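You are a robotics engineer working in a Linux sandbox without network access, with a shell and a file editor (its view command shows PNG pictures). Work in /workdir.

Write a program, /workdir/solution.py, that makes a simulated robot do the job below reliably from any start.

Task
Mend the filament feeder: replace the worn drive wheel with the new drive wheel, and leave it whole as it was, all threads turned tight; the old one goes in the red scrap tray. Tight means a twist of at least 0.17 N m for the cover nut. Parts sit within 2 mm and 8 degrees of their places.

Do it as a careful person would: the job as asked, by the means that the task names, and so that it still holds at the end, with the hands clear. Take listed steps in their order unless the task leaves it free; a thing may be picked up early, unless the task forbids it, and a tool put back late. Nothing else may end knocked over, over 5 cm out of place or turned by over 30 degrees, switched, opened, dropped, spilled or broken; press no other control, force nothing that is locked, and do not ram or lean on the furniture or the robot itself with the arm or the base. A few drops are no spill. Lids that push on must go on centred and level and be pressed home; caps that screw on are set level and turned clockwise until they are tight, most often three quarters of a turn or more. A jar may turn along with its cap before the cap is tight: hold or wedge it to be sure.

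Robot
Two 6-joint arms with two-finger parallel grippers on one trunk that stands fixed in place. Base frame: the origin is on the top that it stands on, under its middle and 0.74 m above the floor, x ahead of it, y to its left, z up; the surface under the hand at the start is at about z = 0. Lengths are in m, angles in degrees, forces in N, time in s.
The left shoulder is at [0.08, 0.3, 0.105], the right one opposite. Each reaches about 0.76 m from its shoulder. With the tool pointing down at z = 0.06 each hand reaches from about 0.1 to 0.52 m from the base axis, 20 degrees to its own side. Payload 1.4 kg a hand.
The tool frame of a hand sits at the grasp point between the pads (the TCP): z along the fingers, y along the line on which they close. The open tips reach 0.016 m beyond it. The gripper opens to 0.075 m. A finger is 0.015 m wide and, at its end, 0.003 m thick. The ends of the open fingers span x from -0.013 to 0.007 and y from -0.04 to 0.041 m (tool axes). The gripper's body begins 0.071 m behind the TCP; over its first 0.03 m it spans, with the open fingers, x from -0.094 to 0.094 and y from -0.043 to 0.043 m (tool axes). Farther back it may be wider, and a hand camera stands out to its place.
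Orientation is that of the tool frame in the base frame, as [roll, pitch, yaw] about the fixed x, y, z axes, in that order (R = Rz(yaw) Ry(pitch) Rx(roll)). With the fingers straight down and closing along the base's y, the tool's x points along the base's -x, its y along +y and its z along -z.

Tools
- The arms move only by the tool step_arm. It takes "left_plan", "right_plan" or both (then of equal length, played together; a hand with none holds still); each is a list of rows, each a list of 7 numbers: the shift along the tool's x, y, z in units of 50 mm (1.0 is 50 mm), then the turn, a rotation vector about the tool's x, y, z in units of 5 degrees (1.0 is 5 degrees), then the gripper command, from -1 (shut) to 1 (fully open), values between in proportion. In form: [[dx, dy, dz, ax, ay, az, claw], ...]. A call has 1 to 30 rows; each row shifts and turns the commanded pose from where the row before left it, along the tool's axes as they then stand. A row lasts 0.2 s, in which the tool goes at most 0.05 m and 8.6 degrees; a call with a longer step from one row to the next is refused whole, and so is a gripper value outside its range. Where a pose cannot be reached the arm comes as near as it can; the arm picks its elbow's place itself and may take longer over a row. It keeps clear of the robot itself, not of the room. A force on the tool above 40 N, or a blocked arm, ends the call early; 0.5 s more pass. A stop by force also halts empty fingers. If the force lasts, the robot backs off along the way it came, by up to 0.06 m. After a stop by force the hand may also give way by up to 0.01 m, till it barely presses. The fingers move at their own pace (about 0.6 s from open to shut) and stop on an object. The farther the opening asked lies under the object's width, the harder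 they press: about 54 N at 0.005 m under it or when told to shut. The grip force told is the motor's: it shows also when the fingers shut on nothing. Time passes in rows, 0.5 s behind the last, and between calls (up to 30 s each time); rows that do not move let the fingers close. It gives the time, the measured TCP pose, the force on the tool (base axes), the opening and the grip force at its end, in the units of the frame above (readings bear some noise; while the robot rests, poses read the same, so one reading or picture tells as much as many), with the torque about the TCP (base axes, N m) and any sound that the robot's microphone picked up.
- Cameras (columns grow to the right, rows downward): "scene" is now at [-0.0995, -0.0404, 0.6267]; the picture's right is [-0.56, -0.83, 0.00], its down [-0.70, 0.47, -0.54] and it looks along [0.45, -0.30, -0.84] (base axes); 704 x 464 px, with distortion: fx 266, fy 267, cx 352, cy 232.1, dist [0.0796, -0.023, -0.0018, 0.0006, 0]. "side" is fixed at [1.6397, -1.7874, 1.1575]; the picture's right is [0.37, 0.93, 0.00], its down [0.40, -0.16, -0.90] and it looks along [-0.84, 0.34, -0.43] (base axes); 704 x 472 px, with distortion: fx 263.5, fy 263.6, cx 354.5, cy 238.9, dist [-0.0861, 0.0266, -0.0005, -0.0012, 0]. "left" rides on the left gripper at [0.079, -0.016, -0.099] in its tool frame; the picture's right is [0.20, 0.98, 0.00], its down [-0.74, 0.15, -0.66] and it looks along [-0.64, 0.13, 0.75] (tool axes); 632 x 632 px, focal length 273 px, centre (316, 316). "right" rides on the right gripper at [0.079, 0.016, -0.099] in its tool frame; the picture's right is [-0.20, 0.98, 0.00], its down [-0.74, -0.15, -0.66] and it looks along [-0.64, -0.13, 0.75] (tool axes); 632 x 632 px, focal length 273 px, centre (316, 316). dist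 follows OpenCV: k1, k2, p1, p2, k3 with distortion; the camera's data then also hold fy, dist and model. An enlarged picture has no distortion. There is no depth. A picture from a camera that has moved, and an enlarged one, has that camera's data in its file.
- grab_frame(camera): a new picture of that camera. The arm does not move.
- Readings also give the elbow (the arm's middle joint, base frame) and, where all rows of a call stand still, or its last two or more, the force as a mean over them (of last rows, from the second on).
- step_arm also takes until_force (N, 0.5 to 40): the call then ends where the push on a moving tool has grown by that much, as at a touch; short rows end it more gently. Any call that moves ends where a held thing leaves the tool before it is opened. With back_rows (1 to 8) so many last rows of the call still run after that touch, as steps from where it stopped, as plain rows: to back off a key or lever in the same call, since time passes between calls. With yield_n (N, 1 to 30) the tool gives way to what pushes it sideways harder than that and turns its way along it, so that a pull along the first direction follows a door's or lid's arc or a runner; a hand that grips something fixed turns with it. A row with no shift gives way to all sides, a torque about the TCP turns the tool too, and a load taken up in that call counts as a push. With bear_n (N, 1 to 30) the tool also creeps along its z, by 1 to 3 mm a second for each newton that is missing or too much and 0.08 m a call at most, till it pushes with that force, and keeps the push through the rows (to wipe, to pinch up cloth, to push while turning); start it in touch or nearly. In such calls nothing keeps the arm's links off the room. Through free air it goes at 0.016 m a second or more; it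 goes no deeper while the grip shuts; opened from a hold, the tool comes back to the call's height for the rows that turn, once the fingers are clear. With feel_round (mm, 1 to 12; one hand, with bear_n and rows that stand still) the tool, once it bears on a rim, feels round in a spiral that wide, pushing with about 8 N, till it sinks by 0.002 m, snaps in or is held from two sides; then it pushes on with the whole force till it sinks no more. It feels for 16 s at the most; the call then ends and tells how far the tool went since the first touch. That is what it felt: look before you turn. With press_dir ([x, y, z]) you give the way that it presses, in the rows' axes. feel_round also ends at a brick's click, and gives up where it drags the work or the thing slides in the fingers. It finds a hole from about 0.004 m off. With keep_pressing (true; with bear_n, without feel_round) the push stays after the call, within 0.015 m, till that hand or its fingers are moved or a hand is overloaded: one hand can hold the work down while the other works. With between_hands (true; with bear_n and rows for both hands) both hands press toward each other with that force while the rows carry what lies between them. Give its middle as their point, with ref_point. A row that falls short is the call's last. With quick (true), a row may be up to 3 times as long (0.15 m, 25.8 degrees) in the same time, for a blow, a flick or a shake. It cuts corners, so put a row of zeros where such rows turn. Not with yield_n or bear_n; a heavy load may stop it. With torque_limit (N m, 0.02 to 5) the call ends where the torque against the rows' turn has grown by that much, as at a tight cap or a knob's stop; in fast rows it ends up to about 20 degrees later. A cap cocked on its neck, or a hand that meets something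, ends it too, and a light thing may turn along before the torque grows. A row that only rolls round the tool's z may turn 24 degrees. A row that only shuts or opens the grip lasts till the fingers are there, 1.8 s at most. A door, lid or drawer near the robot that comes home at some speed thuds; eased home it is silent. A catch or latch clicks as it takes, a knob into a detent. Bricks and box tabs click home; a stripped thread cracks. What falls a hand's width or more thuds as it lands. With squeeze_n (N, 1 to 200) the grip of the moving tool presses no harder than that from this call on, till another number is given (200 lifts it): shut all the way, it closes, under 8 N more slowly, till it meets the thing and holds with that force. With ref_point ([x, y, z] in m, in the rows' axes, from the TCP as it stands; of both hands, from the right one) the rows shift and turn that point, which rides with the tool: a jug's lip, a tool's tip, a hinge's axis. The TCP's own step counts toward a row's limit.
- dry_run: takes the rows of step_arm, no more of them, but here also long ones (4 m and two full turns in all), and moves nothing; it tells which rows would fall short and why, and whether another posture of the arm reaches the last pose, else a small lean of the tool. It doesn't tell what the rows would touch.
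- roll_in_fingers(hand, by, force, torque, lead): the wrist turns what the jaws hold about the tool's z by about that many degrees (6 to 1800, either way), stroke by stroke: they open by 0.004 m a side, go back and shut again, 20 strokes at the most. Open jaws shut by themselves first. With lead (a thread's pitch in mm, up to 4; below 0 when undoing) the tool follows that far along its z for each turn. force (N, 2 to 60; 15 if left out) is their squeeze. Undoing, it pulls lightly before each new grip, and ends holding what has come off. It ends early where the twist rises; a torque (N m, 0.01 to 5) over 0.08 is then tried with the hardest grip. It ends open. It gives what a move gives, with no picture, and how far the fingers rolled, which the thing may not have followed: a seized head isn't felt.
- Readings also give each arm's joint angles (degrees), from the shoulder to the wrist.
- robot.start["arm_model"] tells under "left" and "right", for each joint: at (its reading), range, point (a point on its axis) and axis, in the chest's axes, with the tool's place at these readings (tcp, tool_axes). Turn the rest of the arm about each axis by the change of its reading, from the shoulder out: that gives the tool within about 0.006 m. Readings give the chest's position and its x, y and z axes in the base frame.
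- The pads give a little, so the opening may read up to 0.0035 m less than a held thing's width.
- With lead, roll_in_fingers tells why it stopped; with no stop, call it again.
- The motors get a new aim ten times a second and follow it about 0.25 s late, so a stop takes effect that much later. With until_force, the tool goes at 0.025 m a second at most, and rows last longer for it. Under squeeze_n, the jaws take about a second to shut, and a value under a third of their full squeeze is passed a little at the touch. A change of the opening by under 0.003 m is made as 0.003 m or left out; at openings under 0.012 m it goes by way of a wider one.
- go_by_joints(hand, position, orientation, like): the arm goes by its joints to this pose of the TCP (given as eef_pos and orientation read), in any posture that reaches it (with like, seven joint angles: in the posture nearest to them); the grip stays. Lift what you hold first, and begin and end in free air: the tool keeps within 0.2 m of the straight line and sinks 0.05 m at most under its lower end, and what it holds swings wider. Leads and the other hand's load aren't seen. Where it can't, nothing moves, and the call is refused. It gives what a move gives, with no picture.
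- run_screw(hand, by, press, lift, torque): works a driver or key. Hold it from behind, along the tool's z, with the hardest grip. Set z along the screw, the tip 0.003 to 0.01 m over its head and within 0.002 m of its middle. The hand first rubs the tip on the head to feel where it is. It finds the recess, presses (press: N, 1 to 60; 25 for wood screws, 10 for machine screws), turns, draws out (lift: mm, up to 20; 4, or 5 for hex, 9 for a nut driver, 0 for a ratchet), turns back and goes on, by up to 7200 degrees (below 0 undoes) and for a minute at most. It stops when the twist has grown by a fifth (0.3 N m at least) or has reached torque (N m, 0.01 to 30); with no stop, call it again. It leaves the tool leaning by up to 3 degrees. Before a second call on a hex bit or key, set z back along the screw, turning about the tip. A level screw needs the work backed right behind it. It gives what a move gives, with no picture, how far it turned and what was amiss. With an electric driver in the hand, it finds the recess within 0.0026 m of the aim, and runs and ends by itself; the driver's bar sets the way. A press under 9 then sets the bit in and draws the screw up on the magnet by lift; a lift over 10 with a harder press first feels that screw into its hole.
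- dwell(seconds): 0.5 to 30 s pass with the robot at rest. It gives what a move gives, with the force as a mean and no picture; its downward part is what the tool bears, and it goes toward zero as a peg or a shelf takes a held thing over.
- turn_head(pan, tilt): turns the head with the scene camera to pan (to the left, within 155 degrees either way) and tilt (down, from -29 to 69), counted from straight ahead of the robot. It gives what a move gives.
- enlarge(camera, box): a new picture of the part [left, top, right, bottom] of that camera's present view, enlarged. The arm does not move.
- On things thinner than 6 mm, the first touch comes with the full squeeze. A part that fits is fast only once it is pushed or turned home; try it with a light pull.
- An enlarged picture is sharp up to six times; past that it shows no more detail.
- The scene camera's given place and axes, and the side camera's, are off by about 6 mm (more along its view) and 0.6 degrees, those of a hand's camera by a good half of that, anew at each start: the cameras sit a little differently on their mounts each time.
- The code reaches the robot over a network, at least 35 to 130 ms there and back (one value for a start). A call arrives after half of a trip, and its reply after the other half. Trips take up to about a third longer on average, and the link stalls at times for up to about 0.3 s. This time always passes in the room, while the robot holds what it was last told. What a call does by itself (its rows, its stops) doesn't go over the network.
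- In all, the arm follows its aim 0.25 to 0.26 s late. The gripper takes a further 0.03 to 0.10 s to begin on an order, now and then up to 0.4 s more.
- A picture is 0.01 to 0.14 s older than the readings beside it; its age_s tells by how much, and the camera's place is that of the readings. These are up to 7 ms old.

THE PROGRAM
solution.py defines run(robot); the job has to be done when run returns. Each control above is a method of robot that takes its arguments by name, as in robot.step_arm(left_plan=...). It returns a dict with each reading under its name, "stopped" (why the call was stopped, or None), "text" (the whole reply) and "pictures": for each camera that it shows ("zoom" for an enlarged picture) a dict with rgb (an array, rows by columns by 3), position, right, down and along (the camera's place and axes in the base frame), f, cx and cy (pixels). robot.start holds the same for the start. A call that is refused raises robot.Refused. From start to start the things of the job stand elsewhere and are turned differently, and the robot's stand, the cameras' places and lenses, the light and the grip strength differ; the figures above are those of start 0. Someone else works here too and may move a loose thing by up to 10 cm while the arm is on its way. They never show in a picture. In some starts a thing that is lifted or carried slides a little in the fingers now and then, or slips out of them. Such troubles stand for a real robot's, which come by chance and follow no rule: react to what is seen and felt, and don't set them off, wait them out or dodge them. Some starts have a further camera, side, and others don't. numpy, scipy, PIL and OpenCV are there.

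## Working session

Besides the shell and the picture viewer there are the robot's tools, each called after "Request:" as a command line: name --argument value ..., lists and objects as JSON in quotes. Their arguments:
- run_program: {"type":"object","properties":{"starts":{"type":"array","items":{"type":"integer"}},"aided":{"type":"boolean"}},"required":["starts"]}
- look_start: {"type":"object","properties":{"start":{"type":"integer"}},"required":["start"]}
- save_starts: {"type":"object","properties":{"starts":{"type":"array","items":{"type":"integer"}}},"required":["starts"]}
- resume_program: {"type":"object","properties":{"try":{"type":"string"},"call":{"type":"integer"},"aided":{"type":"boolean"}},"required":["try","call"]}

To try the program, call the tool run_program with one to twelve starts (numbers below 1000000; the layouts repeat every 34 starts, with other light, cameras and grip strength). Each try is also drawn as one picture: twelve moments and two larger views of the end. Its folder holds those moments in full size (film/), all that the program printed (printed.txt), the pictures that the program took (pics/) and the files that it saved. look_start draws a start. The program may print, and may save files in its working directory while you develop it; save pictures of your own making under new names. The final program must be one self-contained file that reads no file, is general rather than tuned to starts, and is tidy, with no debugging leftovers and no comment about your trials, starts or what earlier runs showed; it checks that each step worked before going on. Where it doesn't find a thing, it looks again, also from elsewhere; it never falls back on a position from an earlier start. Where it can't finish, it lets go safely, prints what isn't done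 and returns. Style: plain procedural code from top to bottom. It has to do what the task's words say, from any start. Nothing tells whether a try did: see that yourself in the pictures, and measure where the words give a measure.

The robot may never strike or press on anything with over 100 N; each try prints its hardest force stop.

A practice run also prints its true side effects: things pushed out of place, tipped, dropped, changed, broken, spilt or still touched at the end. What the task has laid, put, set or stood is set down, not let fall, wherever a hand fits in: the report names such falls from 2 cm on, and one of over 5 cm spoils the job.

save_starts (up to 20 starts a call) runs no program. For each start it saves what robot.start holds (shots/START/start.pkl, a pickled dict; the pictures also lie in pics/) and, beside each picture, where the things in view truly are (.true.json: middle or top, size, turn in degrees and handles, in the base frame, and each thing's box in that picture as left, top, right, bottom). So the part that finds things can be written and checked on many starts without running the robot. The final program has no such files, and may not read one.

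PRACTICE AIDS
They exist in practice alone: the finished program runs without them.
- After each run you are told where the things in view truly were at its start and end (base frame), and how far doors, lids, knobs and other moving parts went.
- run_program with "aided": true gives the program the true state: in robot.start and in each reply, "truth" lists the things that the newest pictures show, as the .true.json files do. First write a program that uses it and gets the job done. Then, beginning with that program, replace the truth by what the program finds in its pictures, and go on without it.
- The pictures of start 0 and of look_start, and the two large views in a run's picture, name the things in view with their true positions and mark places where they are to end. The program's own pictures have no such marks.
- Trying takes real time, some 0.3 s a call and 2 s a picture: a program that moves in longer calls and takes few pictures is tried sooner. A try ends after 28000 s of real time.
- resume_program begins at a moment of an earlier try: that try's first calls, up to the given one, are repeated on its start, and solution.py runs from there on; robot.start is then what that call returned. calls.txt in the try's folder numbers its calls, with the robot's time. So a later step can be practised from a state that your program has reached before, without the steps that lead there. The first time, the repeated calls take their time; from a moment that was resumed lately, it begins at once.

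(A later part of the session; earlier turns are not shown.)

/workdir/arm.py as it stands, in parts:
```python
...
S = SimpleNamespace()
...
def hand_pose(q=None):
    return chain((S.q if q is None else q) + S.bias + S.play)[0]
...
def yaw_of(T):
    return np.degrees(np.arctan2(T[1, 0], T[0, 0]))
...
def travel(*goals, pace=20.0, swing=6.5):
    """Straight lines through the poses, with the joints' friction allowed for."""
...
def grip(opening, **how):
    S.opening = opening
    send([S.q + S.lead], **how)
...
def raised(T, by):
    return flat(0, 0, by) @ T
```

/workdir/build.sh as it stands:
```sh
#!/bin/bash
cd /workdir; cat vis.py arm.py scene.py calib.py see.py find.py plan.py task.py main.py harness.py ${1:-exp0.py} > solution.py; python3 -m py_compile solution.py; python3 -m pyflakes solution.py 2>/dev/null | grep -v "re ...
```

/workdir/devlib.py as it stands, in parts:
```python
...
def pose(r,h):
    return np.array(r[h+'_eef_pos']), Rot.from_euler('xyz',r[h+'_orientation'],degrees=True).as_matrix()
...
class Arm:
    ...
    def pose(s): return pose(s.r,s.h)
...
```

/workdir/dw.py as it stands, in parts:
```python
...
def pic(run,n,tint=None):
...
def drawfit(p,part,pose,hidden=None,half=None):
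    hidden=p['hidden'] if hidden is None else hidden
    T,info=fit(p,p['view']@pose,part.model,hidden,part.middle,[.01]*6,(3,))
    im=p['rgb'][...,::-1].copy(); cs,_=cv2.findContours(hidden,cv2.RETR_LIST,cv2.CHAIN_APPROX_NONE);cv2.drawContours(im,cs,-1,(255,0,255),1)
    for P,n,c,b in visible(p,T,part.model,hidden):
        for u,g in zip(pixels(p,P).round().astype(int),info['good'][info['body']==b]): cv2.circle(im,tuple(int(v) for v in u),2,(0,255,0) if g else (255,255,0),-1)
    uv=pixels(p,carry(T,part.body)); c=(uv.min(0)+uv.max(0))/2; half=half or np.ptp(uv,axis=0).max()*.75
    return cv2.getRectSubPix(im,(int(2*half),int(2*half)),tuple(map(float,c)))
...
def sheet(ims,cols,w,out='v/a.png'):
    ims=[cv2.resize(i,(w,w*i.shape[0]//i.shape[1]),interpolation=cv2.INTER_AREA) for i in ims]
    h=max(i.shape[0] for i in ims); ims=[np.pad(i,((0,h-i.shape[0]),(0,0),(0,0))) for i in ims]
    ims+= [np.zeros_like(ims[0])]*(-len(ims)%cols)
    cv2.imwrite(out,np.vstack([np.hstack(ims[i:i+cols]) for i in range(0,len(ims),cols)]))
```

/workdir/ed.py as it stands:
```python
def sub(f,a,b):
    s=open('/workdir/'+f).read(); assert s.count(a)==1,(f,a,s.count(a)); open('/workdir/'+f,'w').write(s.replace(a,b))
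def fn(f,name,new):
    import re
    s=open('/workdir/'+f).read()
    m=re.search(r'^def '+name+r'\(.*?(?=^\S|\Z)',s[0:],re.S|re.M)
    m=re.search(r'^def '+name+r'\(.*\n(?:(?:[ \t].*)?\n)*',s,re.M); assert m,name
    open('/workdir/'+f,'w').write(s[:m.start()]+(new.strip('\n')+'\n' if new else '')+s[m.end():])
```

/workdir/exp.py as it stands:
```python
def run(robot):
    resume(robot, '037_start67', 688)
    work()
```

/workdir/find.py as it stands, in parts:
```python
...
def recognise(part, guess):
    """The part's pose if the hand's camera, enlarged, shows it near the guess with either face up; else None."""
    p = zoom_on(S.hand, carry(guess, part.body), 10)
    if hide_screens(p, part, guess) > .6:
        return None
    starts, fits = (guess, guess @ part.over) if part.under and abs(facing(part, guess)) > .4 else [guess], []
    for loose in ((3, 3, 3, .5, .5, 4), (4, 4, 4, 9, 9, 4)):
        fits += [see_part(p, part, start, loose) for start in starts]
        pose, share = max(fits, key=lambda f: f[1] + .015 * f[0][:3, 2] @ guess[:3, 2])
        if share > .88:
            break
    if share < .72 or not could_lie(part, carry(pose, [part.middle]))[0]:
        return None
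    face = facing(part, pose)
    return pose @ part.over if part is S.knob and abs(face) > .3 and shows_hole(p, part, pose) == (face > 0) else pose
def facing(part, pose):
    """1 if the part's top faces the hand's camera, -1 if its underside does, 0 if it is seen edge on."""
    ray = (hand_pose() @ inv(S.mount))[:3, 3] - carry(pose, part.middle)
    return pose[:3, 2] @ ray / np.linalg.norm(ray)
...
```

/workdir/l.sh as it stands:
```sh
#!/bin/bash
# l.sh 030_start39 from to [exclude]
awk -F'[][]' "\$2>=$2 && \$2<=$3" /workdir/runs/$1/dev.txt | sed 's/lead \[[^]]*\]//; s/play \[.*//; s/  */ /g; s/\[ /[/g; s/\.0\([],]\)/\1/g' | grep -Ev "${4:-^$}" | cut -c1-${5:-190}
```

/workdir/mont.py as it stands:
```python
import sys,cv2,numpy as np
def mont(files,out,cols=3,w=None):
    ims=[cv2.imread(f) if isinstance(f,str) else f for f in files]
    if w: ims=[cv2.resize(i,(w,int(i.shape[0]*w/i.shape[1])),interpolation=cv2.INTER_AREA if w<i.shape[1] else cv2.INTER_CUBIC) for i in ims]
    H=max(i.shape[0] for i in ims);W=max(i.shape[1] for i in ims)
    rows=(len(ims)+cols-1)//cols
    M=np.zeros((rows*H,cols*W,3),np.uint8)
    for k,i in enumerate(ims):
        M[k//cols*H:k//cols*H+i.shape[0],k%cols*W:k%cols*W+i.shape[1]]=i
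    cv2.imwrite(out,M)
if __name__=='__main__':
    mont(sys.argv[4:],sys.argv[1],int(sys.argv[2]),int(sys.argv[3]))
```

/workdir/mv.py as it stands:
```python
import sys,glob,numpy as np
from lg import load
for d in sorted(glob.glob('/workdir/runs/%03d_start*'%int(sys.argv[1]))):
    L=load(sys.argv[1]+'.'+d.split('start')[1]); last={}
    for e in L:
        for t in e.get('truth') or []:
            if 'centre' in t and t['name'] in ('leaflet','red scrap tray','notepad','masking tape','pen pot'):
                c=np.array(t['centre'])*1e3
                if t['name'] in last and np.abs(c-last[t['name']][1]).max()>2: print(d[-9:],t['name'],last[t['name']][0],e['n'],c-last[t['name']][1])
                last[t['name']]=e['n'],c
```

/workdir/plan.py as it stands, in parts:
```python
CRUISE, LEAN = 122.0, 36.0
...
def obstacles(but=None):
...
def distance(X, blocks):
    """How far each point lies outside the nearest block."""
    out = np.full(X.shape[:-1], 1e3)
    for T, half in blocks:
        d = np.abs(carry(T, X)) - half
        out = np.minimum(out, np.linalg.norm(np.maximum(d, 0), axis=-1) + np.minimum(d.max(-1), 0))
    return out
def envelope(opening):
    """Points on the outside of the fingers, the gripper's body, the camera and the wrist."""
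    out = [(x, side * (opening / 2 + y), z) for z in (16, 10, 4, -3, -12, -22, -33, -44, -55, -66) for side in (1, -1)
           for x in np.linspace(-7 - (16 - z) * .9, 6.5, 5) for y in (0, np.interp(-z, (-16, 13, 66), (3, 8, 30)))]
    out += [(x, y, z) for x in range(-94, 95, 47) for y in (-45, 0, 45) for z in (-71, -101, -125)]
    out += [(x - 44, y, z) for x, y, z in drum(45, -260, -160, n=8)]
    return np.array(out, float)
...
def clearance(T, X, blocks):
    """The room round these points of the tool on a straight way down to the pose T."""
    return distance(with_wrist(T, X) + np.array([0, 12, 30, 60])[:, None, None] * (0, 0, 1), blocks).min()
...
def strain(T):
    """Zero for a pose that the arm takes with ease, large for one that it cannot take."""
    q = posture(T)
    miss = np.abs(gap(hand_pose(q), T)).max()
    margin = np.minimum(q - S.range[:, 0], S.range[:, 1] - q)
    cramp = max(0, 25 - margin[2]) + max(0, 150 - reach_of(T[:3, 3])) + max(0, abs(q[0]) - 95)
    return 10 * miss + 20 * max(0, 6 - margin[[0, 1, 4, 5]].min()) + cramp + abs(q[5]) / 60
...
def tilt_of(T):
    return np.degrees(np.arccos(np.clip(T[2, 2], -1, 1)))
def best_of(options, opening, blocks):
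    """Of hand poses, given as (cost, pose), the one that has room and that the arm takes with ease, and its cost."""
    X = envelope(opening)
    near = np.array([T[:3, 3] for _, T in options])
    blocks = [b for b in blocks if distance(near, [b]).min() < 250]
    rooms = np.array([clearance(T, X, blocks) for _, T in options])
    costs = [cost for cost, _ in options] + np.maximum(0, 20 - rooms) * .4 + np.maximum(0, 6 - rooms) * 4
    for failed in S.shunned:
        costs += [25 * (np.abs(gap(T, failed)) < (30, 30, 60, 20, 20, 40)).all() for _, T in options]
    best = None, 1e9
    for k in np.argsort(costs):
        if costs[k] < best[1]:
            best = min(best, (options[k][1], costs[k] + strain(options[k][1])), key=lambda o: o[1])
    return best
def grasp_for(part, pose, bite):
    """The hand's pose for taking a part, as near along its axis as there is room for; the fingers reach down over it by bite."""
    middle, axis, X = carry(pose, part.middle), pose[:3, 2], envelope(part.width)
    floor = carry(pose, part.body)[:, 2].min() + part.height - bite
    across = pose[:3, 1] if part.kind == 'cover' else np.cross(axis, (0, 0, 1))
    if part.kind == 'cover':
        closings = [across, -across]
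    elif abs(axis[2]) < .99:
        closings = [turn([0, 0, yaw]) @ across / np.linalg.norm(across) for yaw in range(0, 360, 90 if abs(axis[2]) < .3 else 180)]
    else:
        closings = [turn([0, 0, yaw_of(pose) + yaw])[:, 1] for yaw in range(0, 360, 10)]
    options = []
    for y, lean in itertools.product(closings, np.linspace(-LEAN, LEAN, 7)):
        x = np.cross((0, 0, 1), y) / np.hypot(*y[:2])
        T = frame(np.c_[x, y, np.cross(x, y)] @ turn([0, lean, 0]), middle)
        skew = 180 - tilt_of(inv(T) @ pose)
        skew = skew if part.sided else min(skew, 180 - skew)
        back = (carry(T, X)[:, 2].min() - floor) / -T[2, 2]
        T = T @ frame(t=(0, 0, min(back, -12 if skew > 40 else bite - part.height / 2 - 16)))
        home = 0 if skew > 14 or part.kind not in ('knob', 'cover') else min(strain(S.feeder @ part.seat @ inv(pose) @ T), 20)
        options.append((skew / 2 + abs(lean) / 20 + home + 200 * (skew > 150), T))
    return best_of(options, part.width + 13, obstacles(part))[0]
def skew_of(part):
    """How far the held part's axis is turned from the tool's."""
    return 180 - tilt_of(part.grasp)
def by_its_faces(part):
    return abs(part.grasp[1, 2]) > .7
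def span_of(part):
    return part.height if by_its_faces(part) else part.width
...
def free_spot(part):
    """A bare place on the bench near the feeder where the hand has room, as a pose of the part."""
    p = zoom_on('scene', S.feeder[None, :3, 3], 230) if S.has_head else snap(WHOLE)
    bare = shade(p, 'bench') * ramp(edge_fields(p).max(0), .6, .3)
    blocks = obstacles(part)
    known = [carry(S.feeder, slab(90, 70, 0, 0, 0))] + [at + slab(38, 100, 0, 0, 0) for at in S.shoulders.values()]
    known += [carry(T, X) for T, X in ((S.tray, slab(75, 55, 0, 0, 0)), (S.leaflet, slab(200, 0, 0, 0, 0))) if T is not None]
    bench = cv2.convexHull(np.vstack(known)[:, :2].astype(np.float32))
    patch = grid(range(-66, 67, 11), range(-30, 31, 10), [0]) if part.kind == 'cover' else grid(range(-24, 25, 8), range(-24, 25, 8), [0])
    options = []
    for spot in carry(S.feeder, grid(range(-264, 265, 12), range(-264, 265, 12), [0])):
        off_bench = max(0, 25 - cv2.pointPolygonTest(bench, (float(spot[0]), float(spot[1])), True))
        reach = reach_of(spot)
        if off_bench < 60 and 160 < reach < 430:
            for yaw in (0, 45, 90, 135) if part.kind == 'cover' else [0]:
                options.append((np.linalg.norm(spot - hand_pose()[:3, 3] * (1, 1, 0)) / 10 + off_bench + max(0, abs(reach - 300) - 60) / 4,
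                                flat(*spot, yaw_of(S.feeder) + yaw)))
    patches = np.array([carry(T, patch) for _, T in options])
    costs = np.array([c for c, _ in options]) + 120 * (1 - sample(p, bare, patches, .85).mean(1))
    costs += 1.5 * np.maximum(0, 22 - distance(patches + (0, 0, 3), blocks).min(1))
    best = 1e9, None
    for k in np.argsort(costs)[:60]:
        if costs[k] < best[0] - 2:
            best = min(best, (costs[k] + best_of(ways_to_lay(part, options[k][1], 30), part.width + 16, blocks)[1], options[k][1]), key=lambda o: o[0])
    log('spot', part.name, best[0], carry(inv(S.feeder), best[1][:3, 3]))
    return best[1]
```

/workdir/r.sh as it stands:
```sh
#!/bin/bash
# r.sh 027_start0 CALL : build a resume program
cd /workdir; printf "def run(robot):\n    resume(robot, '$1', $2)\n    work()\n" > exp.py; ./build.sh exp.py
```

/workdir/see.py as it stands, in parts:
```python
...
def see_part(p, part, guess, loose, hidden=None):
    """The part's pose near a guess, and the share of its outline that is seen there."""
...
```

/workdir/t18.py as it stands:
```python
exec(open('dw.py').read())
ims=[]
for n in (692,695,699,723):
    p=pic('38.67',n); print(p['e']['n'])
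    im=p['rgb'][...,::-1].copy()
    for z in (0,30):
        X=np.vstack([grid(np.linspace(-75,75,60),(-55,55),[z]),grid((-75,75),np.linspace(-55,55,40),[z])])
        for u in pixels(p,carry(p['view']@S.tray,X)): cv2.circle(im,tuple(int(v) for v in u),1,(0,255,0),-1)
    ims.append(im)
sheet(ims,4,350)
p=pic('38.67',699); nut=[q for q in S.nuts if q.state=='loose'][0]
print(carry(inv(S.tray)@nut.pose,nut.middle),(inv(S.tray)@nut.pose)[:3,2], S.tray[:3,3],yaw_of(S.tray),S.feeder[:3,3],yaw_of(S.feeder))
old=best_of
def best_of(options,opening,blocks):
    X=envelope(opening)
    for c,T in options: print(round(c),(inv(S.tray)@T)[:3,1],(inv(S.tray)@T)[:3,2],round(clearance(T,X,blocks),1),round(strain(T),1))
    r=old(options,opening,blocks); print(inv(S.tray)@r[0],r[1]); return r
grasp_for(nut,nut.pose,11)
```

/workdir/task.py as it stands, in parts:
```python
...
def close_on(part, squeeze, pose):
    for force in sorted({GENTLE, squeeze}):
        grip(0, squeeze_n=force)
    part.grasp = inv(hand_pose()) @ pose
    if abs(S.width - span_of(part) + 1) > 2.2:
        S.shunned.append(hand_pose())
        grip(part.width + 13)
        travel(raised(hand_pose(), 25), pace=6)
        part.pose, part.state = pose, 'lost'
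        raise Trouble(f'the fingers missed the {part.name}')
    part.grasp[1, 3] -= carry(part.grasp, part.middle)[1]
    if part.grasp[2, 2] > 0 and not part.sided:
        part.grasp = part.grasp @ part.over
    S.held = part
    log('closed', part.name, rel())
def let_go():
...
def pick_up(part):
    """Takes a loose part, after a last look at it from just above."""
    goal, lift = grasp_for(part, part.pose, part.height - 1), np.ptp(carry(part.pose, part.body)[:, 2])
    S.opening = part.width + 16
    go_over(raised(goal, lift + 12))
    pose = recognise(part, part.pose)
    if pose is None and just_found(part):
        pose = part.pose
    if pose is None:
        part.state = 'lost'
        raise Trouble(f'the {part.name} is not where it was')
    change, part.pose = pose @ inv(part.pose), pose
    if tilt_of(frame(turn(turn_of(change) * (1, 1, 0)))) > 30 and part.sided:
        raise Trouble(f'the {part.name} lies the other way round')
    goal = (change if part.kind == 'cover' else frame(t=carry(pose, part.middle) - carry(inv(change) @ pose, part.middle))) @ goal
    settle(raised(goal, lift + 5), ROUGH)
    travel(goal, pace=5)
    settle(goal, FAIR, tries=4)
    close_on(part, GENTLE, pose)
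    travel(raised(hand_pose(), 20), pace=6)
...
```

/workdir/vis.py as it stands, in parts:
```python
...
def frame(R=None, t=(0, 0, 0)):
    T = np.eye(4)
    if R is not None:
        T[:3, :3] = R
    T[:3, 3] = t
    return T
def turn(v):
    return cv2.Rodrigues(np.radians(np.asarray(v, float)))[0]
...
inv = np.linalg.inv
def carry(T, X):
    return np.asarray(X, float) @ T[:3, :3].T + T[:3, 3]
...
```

View /workdir/v/a.png

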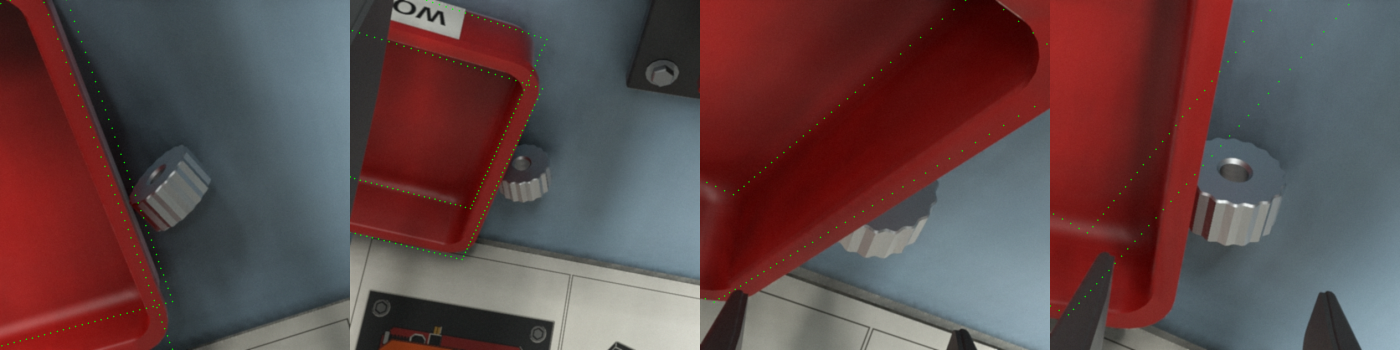

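```bash
cd /workdir && cat > e1.py <<'EOF'
from ed import *
fn('plan.py', 'grasp_for', '''
def grasp_for(part, pose, bite):
    """The hand's pose for taking a part, as near along its axis as there is room for; the fingers reach down over it by bite."""
    axis, across = pose[:3, 2], np.cross(pose[:3, 2], (0, 0, 1))
    if part.kind == 'cover':
        ways = [([pose[:3, 1]], part.width)]
    elif abs(axis[2]) > .99:
        ways = [([turn([0, 0, yaw_of(pose) + yaw])[:, 1] for yaw in range(0, 180, 10)], part.width)]
    else:
        ways = [([across / np.linalg.norm(across)], part.width)] + [([axis], part.height)] * int(abs(axis[2]) < .3)
    return min((best_grasp(part, pose, bite, *way) for way in ways), key=lambda g: g[1])[0]
def best_grasp(part, pose, bite, closings, span):
    """The best pose with the fingers closing along one of these lines, and its cost."""
    middle, X, options = carry(pose, part.middle), envelope(span), []
    floor = carry(pose, part.body)[:, 2].min() + part.height - bite
    for y, lean in itertools.product(np.vstack([closings, np.negative(closings)]), np.linspace(-LEAN, LEAN, 7)):
        x = np.cross((0, 0, 1), y) / np.hypot(*y[:2])
        T = frame(np.c_[x, y, np.cross(x, y)] @ turn([0, lean, 0]), middle)
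        skew = 180 - tilt_of(inv(T) @ pose)
        skew = skew if part.sided else min(skew, 180 - skew)
        back = (carry(T, X)[:, 2].min() - floor) / -T[2, 2]
        T = T @ frame(t=(0, 0, min(back, -12 if skew > 40 else bite - part.height / 2 - 16)))
        home = 0 if skew > 14 or part.kind not in ('knob', 'cover') else min(strain(S.feeder @ part.seat @ inv(pose) @ T), 20)
        options.append((skew / 2 + abs(lean) / 20 + home + 200 * (skew > 150), T))
    return best_of(options, span + 13, obstacles(part))
''')
sub('task.py', """    S.opening = part.width + 16
""", """    part.grasp = inv(goal) @ part.pose
    S.opening = span_of(part) + 16
""")
sub('task.py', """    S.held = part
""", """    S.held, S.shunned = part, []
""")
sub('task.py', """        grip(part.width + 13)
        travel(raised(hand_pose(), 25), pace=6)""", """        grip(span_of(part) + 13)
        travel(raised(hand_pose(), 25), pace=6)""")
EOF
python3 e1.py; python3 t18.py | tail -20; ./r.sh 037_start67 688
```

```text
 [-0.59  0.   -0.81 23.02]
 [ 0.    0.    0.    1.  ]] 77.25360540718357
47 [-0.45  0.89 -0.04] [ 0.54  0.24 -0.81] -3.5 354.6
46 [-0.45  0.89 -0.04] [ 0.38  0.15 -0.91] -3.0 183.0
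46 [-0.45  0.89 -0.04] [ 0.2   0.06 -0.98] -3.0 33.9
45 [-0.45  0.89 -0.04] [ 0.02 -0.03 -1.  ] -2.3 1.8
46 [-0.45  0.89 -0.04] [-0.17 -0.13 -0.98] -1.2 1.7
46 [-0.45  0.89 -0.04] [-0.35 -0.21 -0.91] -1.5 1.6
47 [-0.45  0.89 -0.04] [-0.51 -0.29 -0.81] -4.4 1.5
47 [ 0.45 -0.89  0.04] [-0.51 -0.29 -0.81] -4.4 1.2
46 [ 0.45 -0.89  0.04] [-0.35 -0.21 -0.91] -2.9 1.2
46 [ 0.45 -0.89  0.04] [-0.17 -0.13 -0.98] -3.0 1.1
45 [ 0.45 -0.89  0.04] [ 0.02 -0.03 -1.  ] -3.0 1.0
46 [ 0.45 -0.89  0.04] [ 0.2   0.06 -0.98] -3.4 0.9
46 [ 0.45 -0.89  0.04] [ 0.38  0.15 -0.91] -12.9 0.8
47 [ 0.45 -0.89  0.04] [ 0.54  0.24 -0.81] -40.0 0.7
[[-0.88 -0.45 -0.17 89.21]
 [-0.43  0.89 -0.13 -5.44]
 [ 0.21 -0.04 -0.98 25.04]
 [ 0.    0.    0.    1.  ]] 84.4195741066572
```

```bash
cd /workdir && cat > e1.py <<'EOF'
from ed import *
sub('plan.py', "np.maximum(0, 20 - rooms) * .4 + np.maximum(0, 6 - rooms) * 4", "np.maximum(0, (20, 6, -1) - rooms[:, None]) @ (.4, 4, 10)")
EOF
python3 e1.py; ./r.sh 037_start67 688
```

```text
(no output)
```

Request:
resume_program --try "037_start67" --call 688 --aided true

```text
start 67: the program ran to its end; ended at 2285 s after 354 calls; force stops 0; side effects: none; picture: runs/039_start67/film.png
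truly, at the start (base frame, m): new drive wheel middle [0.186, 0.136, 0.009], turned -26.0 degrees; feeder cover middle [0.284, 0.186, 0.074], turned -130.0 degrees; cover nut middle [0.314, 0.221, 0.085], turned -130.0 degrees; cover nut middle [0.254, 0.151, 0.085], turned -130.0 degrees; feed knob middle [0.284, 0.186, 0.089], turned -130.0 degrees; red scrap tray top [0.22, -0.014, 0.003], turned -139.0 degrees; notepad middle [0.248, -0.399, 0.004], turned -42.0 degrees; leaflet middle [0.51, 0.017, 0.133], turned -136.0 degrees; red scrap tray middle [0.22, -0.014, 0.015], turned -139.0 degrees
truly, at the end (base frame, m): new drive wheel middle [0.284, 0.186, 0.051], turned -129.0 degrees; feeder cover middle [0.283, 0.186, 0.074], turned -130.0 degrees; cover nut middle [0.314, 0.221, 0.085], turned -44.0 degrees; cover nut middle [0.254, 0.151, 0.085], turned -150.0 degrees; feed knob middle [0.284, 0.186, 0.089], turned -130.0 degrees; worn drive wheel middle [0.221, -0.016, 0.013], turned 120.0 degrees; red scrap tray top [0.219, -0.014, 0.003], turned -139.0 degrees; notepad middle [0.248, -0.399, 0.004], turned -42.0 degrees; leaflet middle [0.51, 0.017, 0.133], turned -136.0 degrees; red scrap tray middle [0.219, -0.014, 0.015], turned -139.0 degrees
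The feeder is mended and the worn wheel is in the scrap tray.
```

```bash
cd /workdir && ./l.sh 039_start67 688 790 "feeder|down|see |likely|turned" 200 | head -14; python3 mv.py 39
```

```text
[688] CHECKPOINT next
[695] FOUND cover nut BELIEF [-105.94 -104.62 13.93] yaw -79.7 tilt 92.2 TRUE [-108.73 -106.9 12. ] yaw 15 tilt 90
[701] closed cover nut tip [-105.57 -103.92 14.45] lean [-10.76 -5.22] yaw -165.1 w 11.8 F [-0.2 -0.5 1.3] M [0.03 0.01 0.02] j6 99
[703] spot cover nut 25.06 [-60. -108. 0.]
```

```bash
cd /workdir && ./l.sh 039_start67 703 730 "feeder" 250 | head -24; ./l.sh 039_start67 730 900 "feeder|down|see |likely|turned" 200 | head -8; cd runs/039_start67; ls c71*.png c72*.png
```

```text
[703] spot cover nut 25.06 [-60. -108. 0.]
[707] down tip [-60.29 -107.24 14.35] lean [-0.04 0.12] yaw 157.9 w 11.8 F [-0.4 0.3 3.6] M [0.04 0.02 0.03] j6 61 [1.11 -0.08 -4.63 -0.05 -0.11 0.01]
[713] likely cover nut [(0.55, [-63, -107, 8], 0), (0.48, [-41, 1, 68], 0), (0.44, [-64, -102, 14], 90), (0.43, [26, 34, 56], 90), (0.43, [58, -43, 8], 0), (0.43, [26, -33, 56], 90)]
[714] see cover nut 0.36 44 [-1.38 -0.21 -0.3 0.02 0. 0.09]
[714] see cover nut 0.37 48 [-1.19 0.39 -2.11 8.04 3.02 -0.21]
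[716] see cover nut 0.64 77 [-1.07 0.33 -2.11 0.04 0.04 -0.16]
[716] see cover nut 0.71 85 [-3.48 1.41 -1.08 2.75 1.36 -0.04]
[717] see cover nut 0.32 36 [0.82 -0.16 0.34 -0.01 -0.01 0.54]
[717] see cover nut 0.33 40 [1.48 1.51 0.66 -9.89 14.57 -0.57]
[720] likely cover nut [(0.6, [-206, -82, 8], 0), (0.57, [-57, 12, 68], 0), (0.54, [-64, -108, 14], 90), (0.53, [71, -52, 14], 90), (0.53, [-119, 168, 14], 90), (0.51, [-31, -25, 50], 0)]
[721] see cover nut 0.35 28 [1.91 2.13 -3.22 0.02 0.01 0.14]
[721] see cover nut 0.44 34 [-0.89 -0.43 2.45 3.45 -6.43 -0.21]
[723] see cover nut 0.26 29 [-0.82 -2.66 1.22 0.01 0.01 0.38]
[723] see cover nut 0.26 28 [-0.87 -1.07 2.34 4.22 13.75 0.62]
[724] likely cover nut [(0.63, [-40, -7, 68], 0), (0.57, [-49, 35, 74], 90), (0.56, [-40, -7, 74], 90), (0.53, [-55, 20, 56], 90), (0.53, [-71, 46, 14], 90), (0.52, [-68, -48, 14], 90)]
[726] likely cover nut [(0.53, [-154, 28, 8], 0), (0.49, [25, 32, 92], 90), (0.49, [-84, 221, 14], 90), (0.47, [-160, 30, 14], 90), (0.46, [71, -47, 14], 90), (0.46, [-26, 249, 14], 90)]
[727] see cover nut 0.38 28 [0.65 -0.75 0.11 0.01 -0.02 -0.14]
[727] see cover nut 0.36 27 [0.76 -0.34 -0.14 -9.71 -7.38 -0.08]
[728] see cover nut 0 0 None
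[728] see cover nut 0.49 30 [0.41 1.33 -0.19 -0.22 20.25 0.06]
[729] see cover nut 0.34 37 [0.97 0.16 0.78 0.02 0.04 -0.08]
[729] see cover nut 0.33 36 [0.8 0.21 0.85 0.44 0.43 0.05]
[792] FOUND cover nut BELIEF [-64.81 -104.55 11.22] yaw -42.3 tilt 90.2 TRUE [-66.73 -105.6 12. ] yaw 158 tilt 90
[800] closed cover nut tip [-65.01 -105.02 12.38] lean [-0.15 -0.14] yaw 158.9 w 11.8 F [0.6 -1.4 0.8] M [0.02 0. 0.03] j6 62
[802] spot cover nut 21.46 [-60. -108. 0.]
[831] FOUND cover nut BELIEF [-58.48 -106.84 13.56] yaw -164.7 tilt 92.6 TRUE [-62.75 -108.79 12. ] yaw -111 tilt 90
[845] TROUBLE the fingers missed the cover nut BELIEF [-58.48 -106.84 13.56] yaw -164.7 tilt 92.6 TRUE [9.81 -98.81 12. ] yaw -121 tilt 90
[845] CHECKPOINT trouble
[853] FOUND cover nut BELIEF [11.37 -98.23 11.04] yaw -86.7 tilt 88.1 TRUE [9.81 -98.81 12. ] yaw -121 tilt 90
[860] closed cover nut tip [10.91 -97.23 11.48] lean [-10.11 6.42] yaw 148.6 w 22.9 F [-0.1 1. -0.7] M [0.03 0.02 0.04] j6 37
c713.png
c714.png
c715.png
c716.png
c717.png
c720.png
c721.png
c722.png
c723.png
c724.png
c726.png
c727.png
c728.png
c729.png
```

```bash
cd /workdir && cat > t19.py <<'EOF'
exec(open('dw.py').read())
ims=[]
p=pic('39.67',795); nut=[q for q in S.nuts if q.state=='loose'][0]; pose=nut.pose
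for n in (713,716,791):
    p=pic('39.67',n); print(p['e']['n'], facing(nut,pose))
    if n==713: ims.append(p['rgb'][...,::-1].copy()); continue
    T,share=see_part(p,nut,pose,(4,4,4,9,9,4))
    ims.append(drawfit(p,nut,T if facing(nut,T)>0 else T@nut.over))
p=pic('39.67',802); ims.append(p['rgb'][...,::-1].copy())
sheet(ims,4,350)
p=pic('39.67',795); nut=[q for q in S.nuts if q.state=='loose'][0]
old=best_of
def best_of(options,opening,blocks):
    X=envelope(opening)
    for c,T in options: print(round(c),T[:3,2],round(clearance(T,X,blocks),1),round(strain(T),1))
    r=old(options,opening,blocks); print(r[1]); return r
grasp_for(nut,nut.pose,11)
EOF
python3 t19.py; ./l.sh 039_start67 831 846 "feeder" 200
```

```text
713 0.3725416268779135
716 0.3725416268779135
see cover nut 0.7288135593220338 86 [-0.96  0.13 -0.82  0.97 -0.98 -1.83]
791 0.6583546717586115
see cover nut 0.8160919540229885 71 [ 0.4  -0.19 -0.38 -0.05 -0.1  -0.19]
29 [ 0.28 -0.52 -0.81] -16.1 0.4
34 [ 0.19 -0.36 -0.91] -2.8 0.4
40 [ 0.1  -0.18 -0.98] -2.9 0.3
45 [ 0.  0. -1.] 0.1 0.3
40 [-0.1   0.18 -0.98] -37.8 0.3
34 [-0.19  0.36 -0.91] -76.0 25.0
29 [-0.28  0.52 -0.81] -87.9 111.2
29 [-0.28  0.52 -0.81] -64.5 1105.2
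34 [-0.19  0.36 -0.91] -41.2 1003.7
40 [-0.1   0.18 -0.98] -21.0 944.0
45 [ 0.  0. -1.] 2.1 888.7
40 [ 0.1  -0.18 -0.98] -3.4 842.2
34 [ 0.19 -0.36 -0.91] -4.0 811.0
29 [ 0.28 -0.52 -0.81] -16.1 806.9
76.82980764938219
47 [ 0.52  0.28 -0.81] 3.4 1.3
46 [ 0.36  0.19 -0.91] 23.0 1.2
46 [ 0.18  0.1  -0.98] 32.0 1.1
45 [ 0. -0. -1.] 30.2 1.0
46 [-0.18 -0.1  -0.98] 17.4 1.0
46 [-0.36 -0.2  -0.91] 1.8 0.9
47 [-0.52 -0.28 -0.81] -15.8 0.7
47 [-0.52 -0.28 -0.81] -5.8 290.5
46 [-0.36 -0.2  -0.91] 7.4 119.2
46 [-0.18 -0.1  -0.98] 21.0 1.8
45 [ 0. -0. -1.] 18.2 1.7
46 [ 0.18  0.1  -0.98] 7.1 1.6
46 [ 0.36  0.19 -0.91] -0.1 1.6
47 [ 0.52  0.28 -0.81] -2.6 1.4
46.04136391277142
[831] FOUND cover nut BELIEF [-58.48 -106.84 13.56] yaw -164.7 tilt 92.6 TRUE [-62.75 -108.79 12. ] yaw -111 tilt 90
[834] see cover nut 0 0 None
[834] see cover nut 0 0 None
[845] TROUBLE the fingers missed the cover nut BELIEF [-58.48 -106.84 13.56] yaw -164.7 tilt 92.6 TRUE [9.81 -98.81 12. ] yaw -121 tilt 90
[845] CHECKPOINT trouble
```

View /workdir/v/a.png

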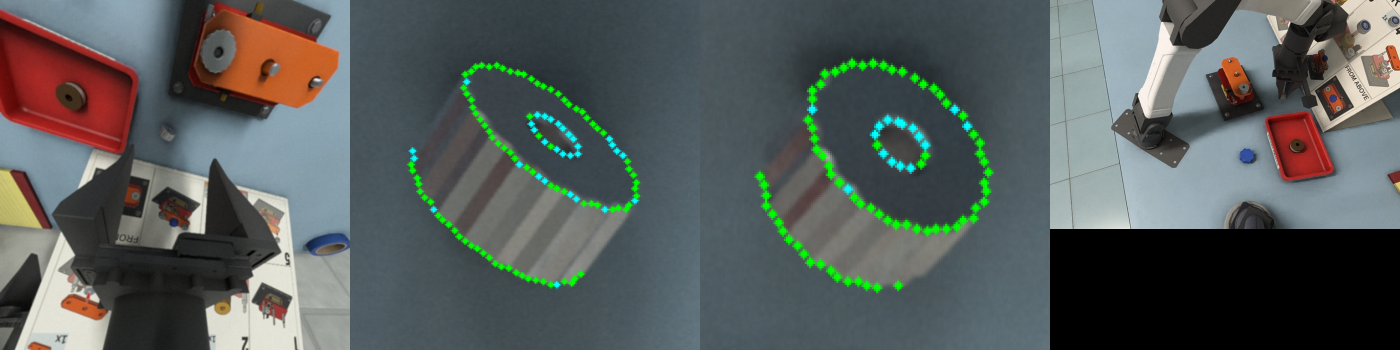

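```bash
cd /workdir && cat > e1.py <<'EOF'
from ed import *
sub('plan.py', "np.maximum(0, 22 - distance(patches", "np.maximum(0, 22 + .6 * skew_of(part) - distance(patches")
sub('find.py', "if share < .72 or not", "if share < .68 + .04 * abs(pose[2, 2]) or not")
EOF
python3 e1.py; ./build.sh
```

```text
(no output)
```

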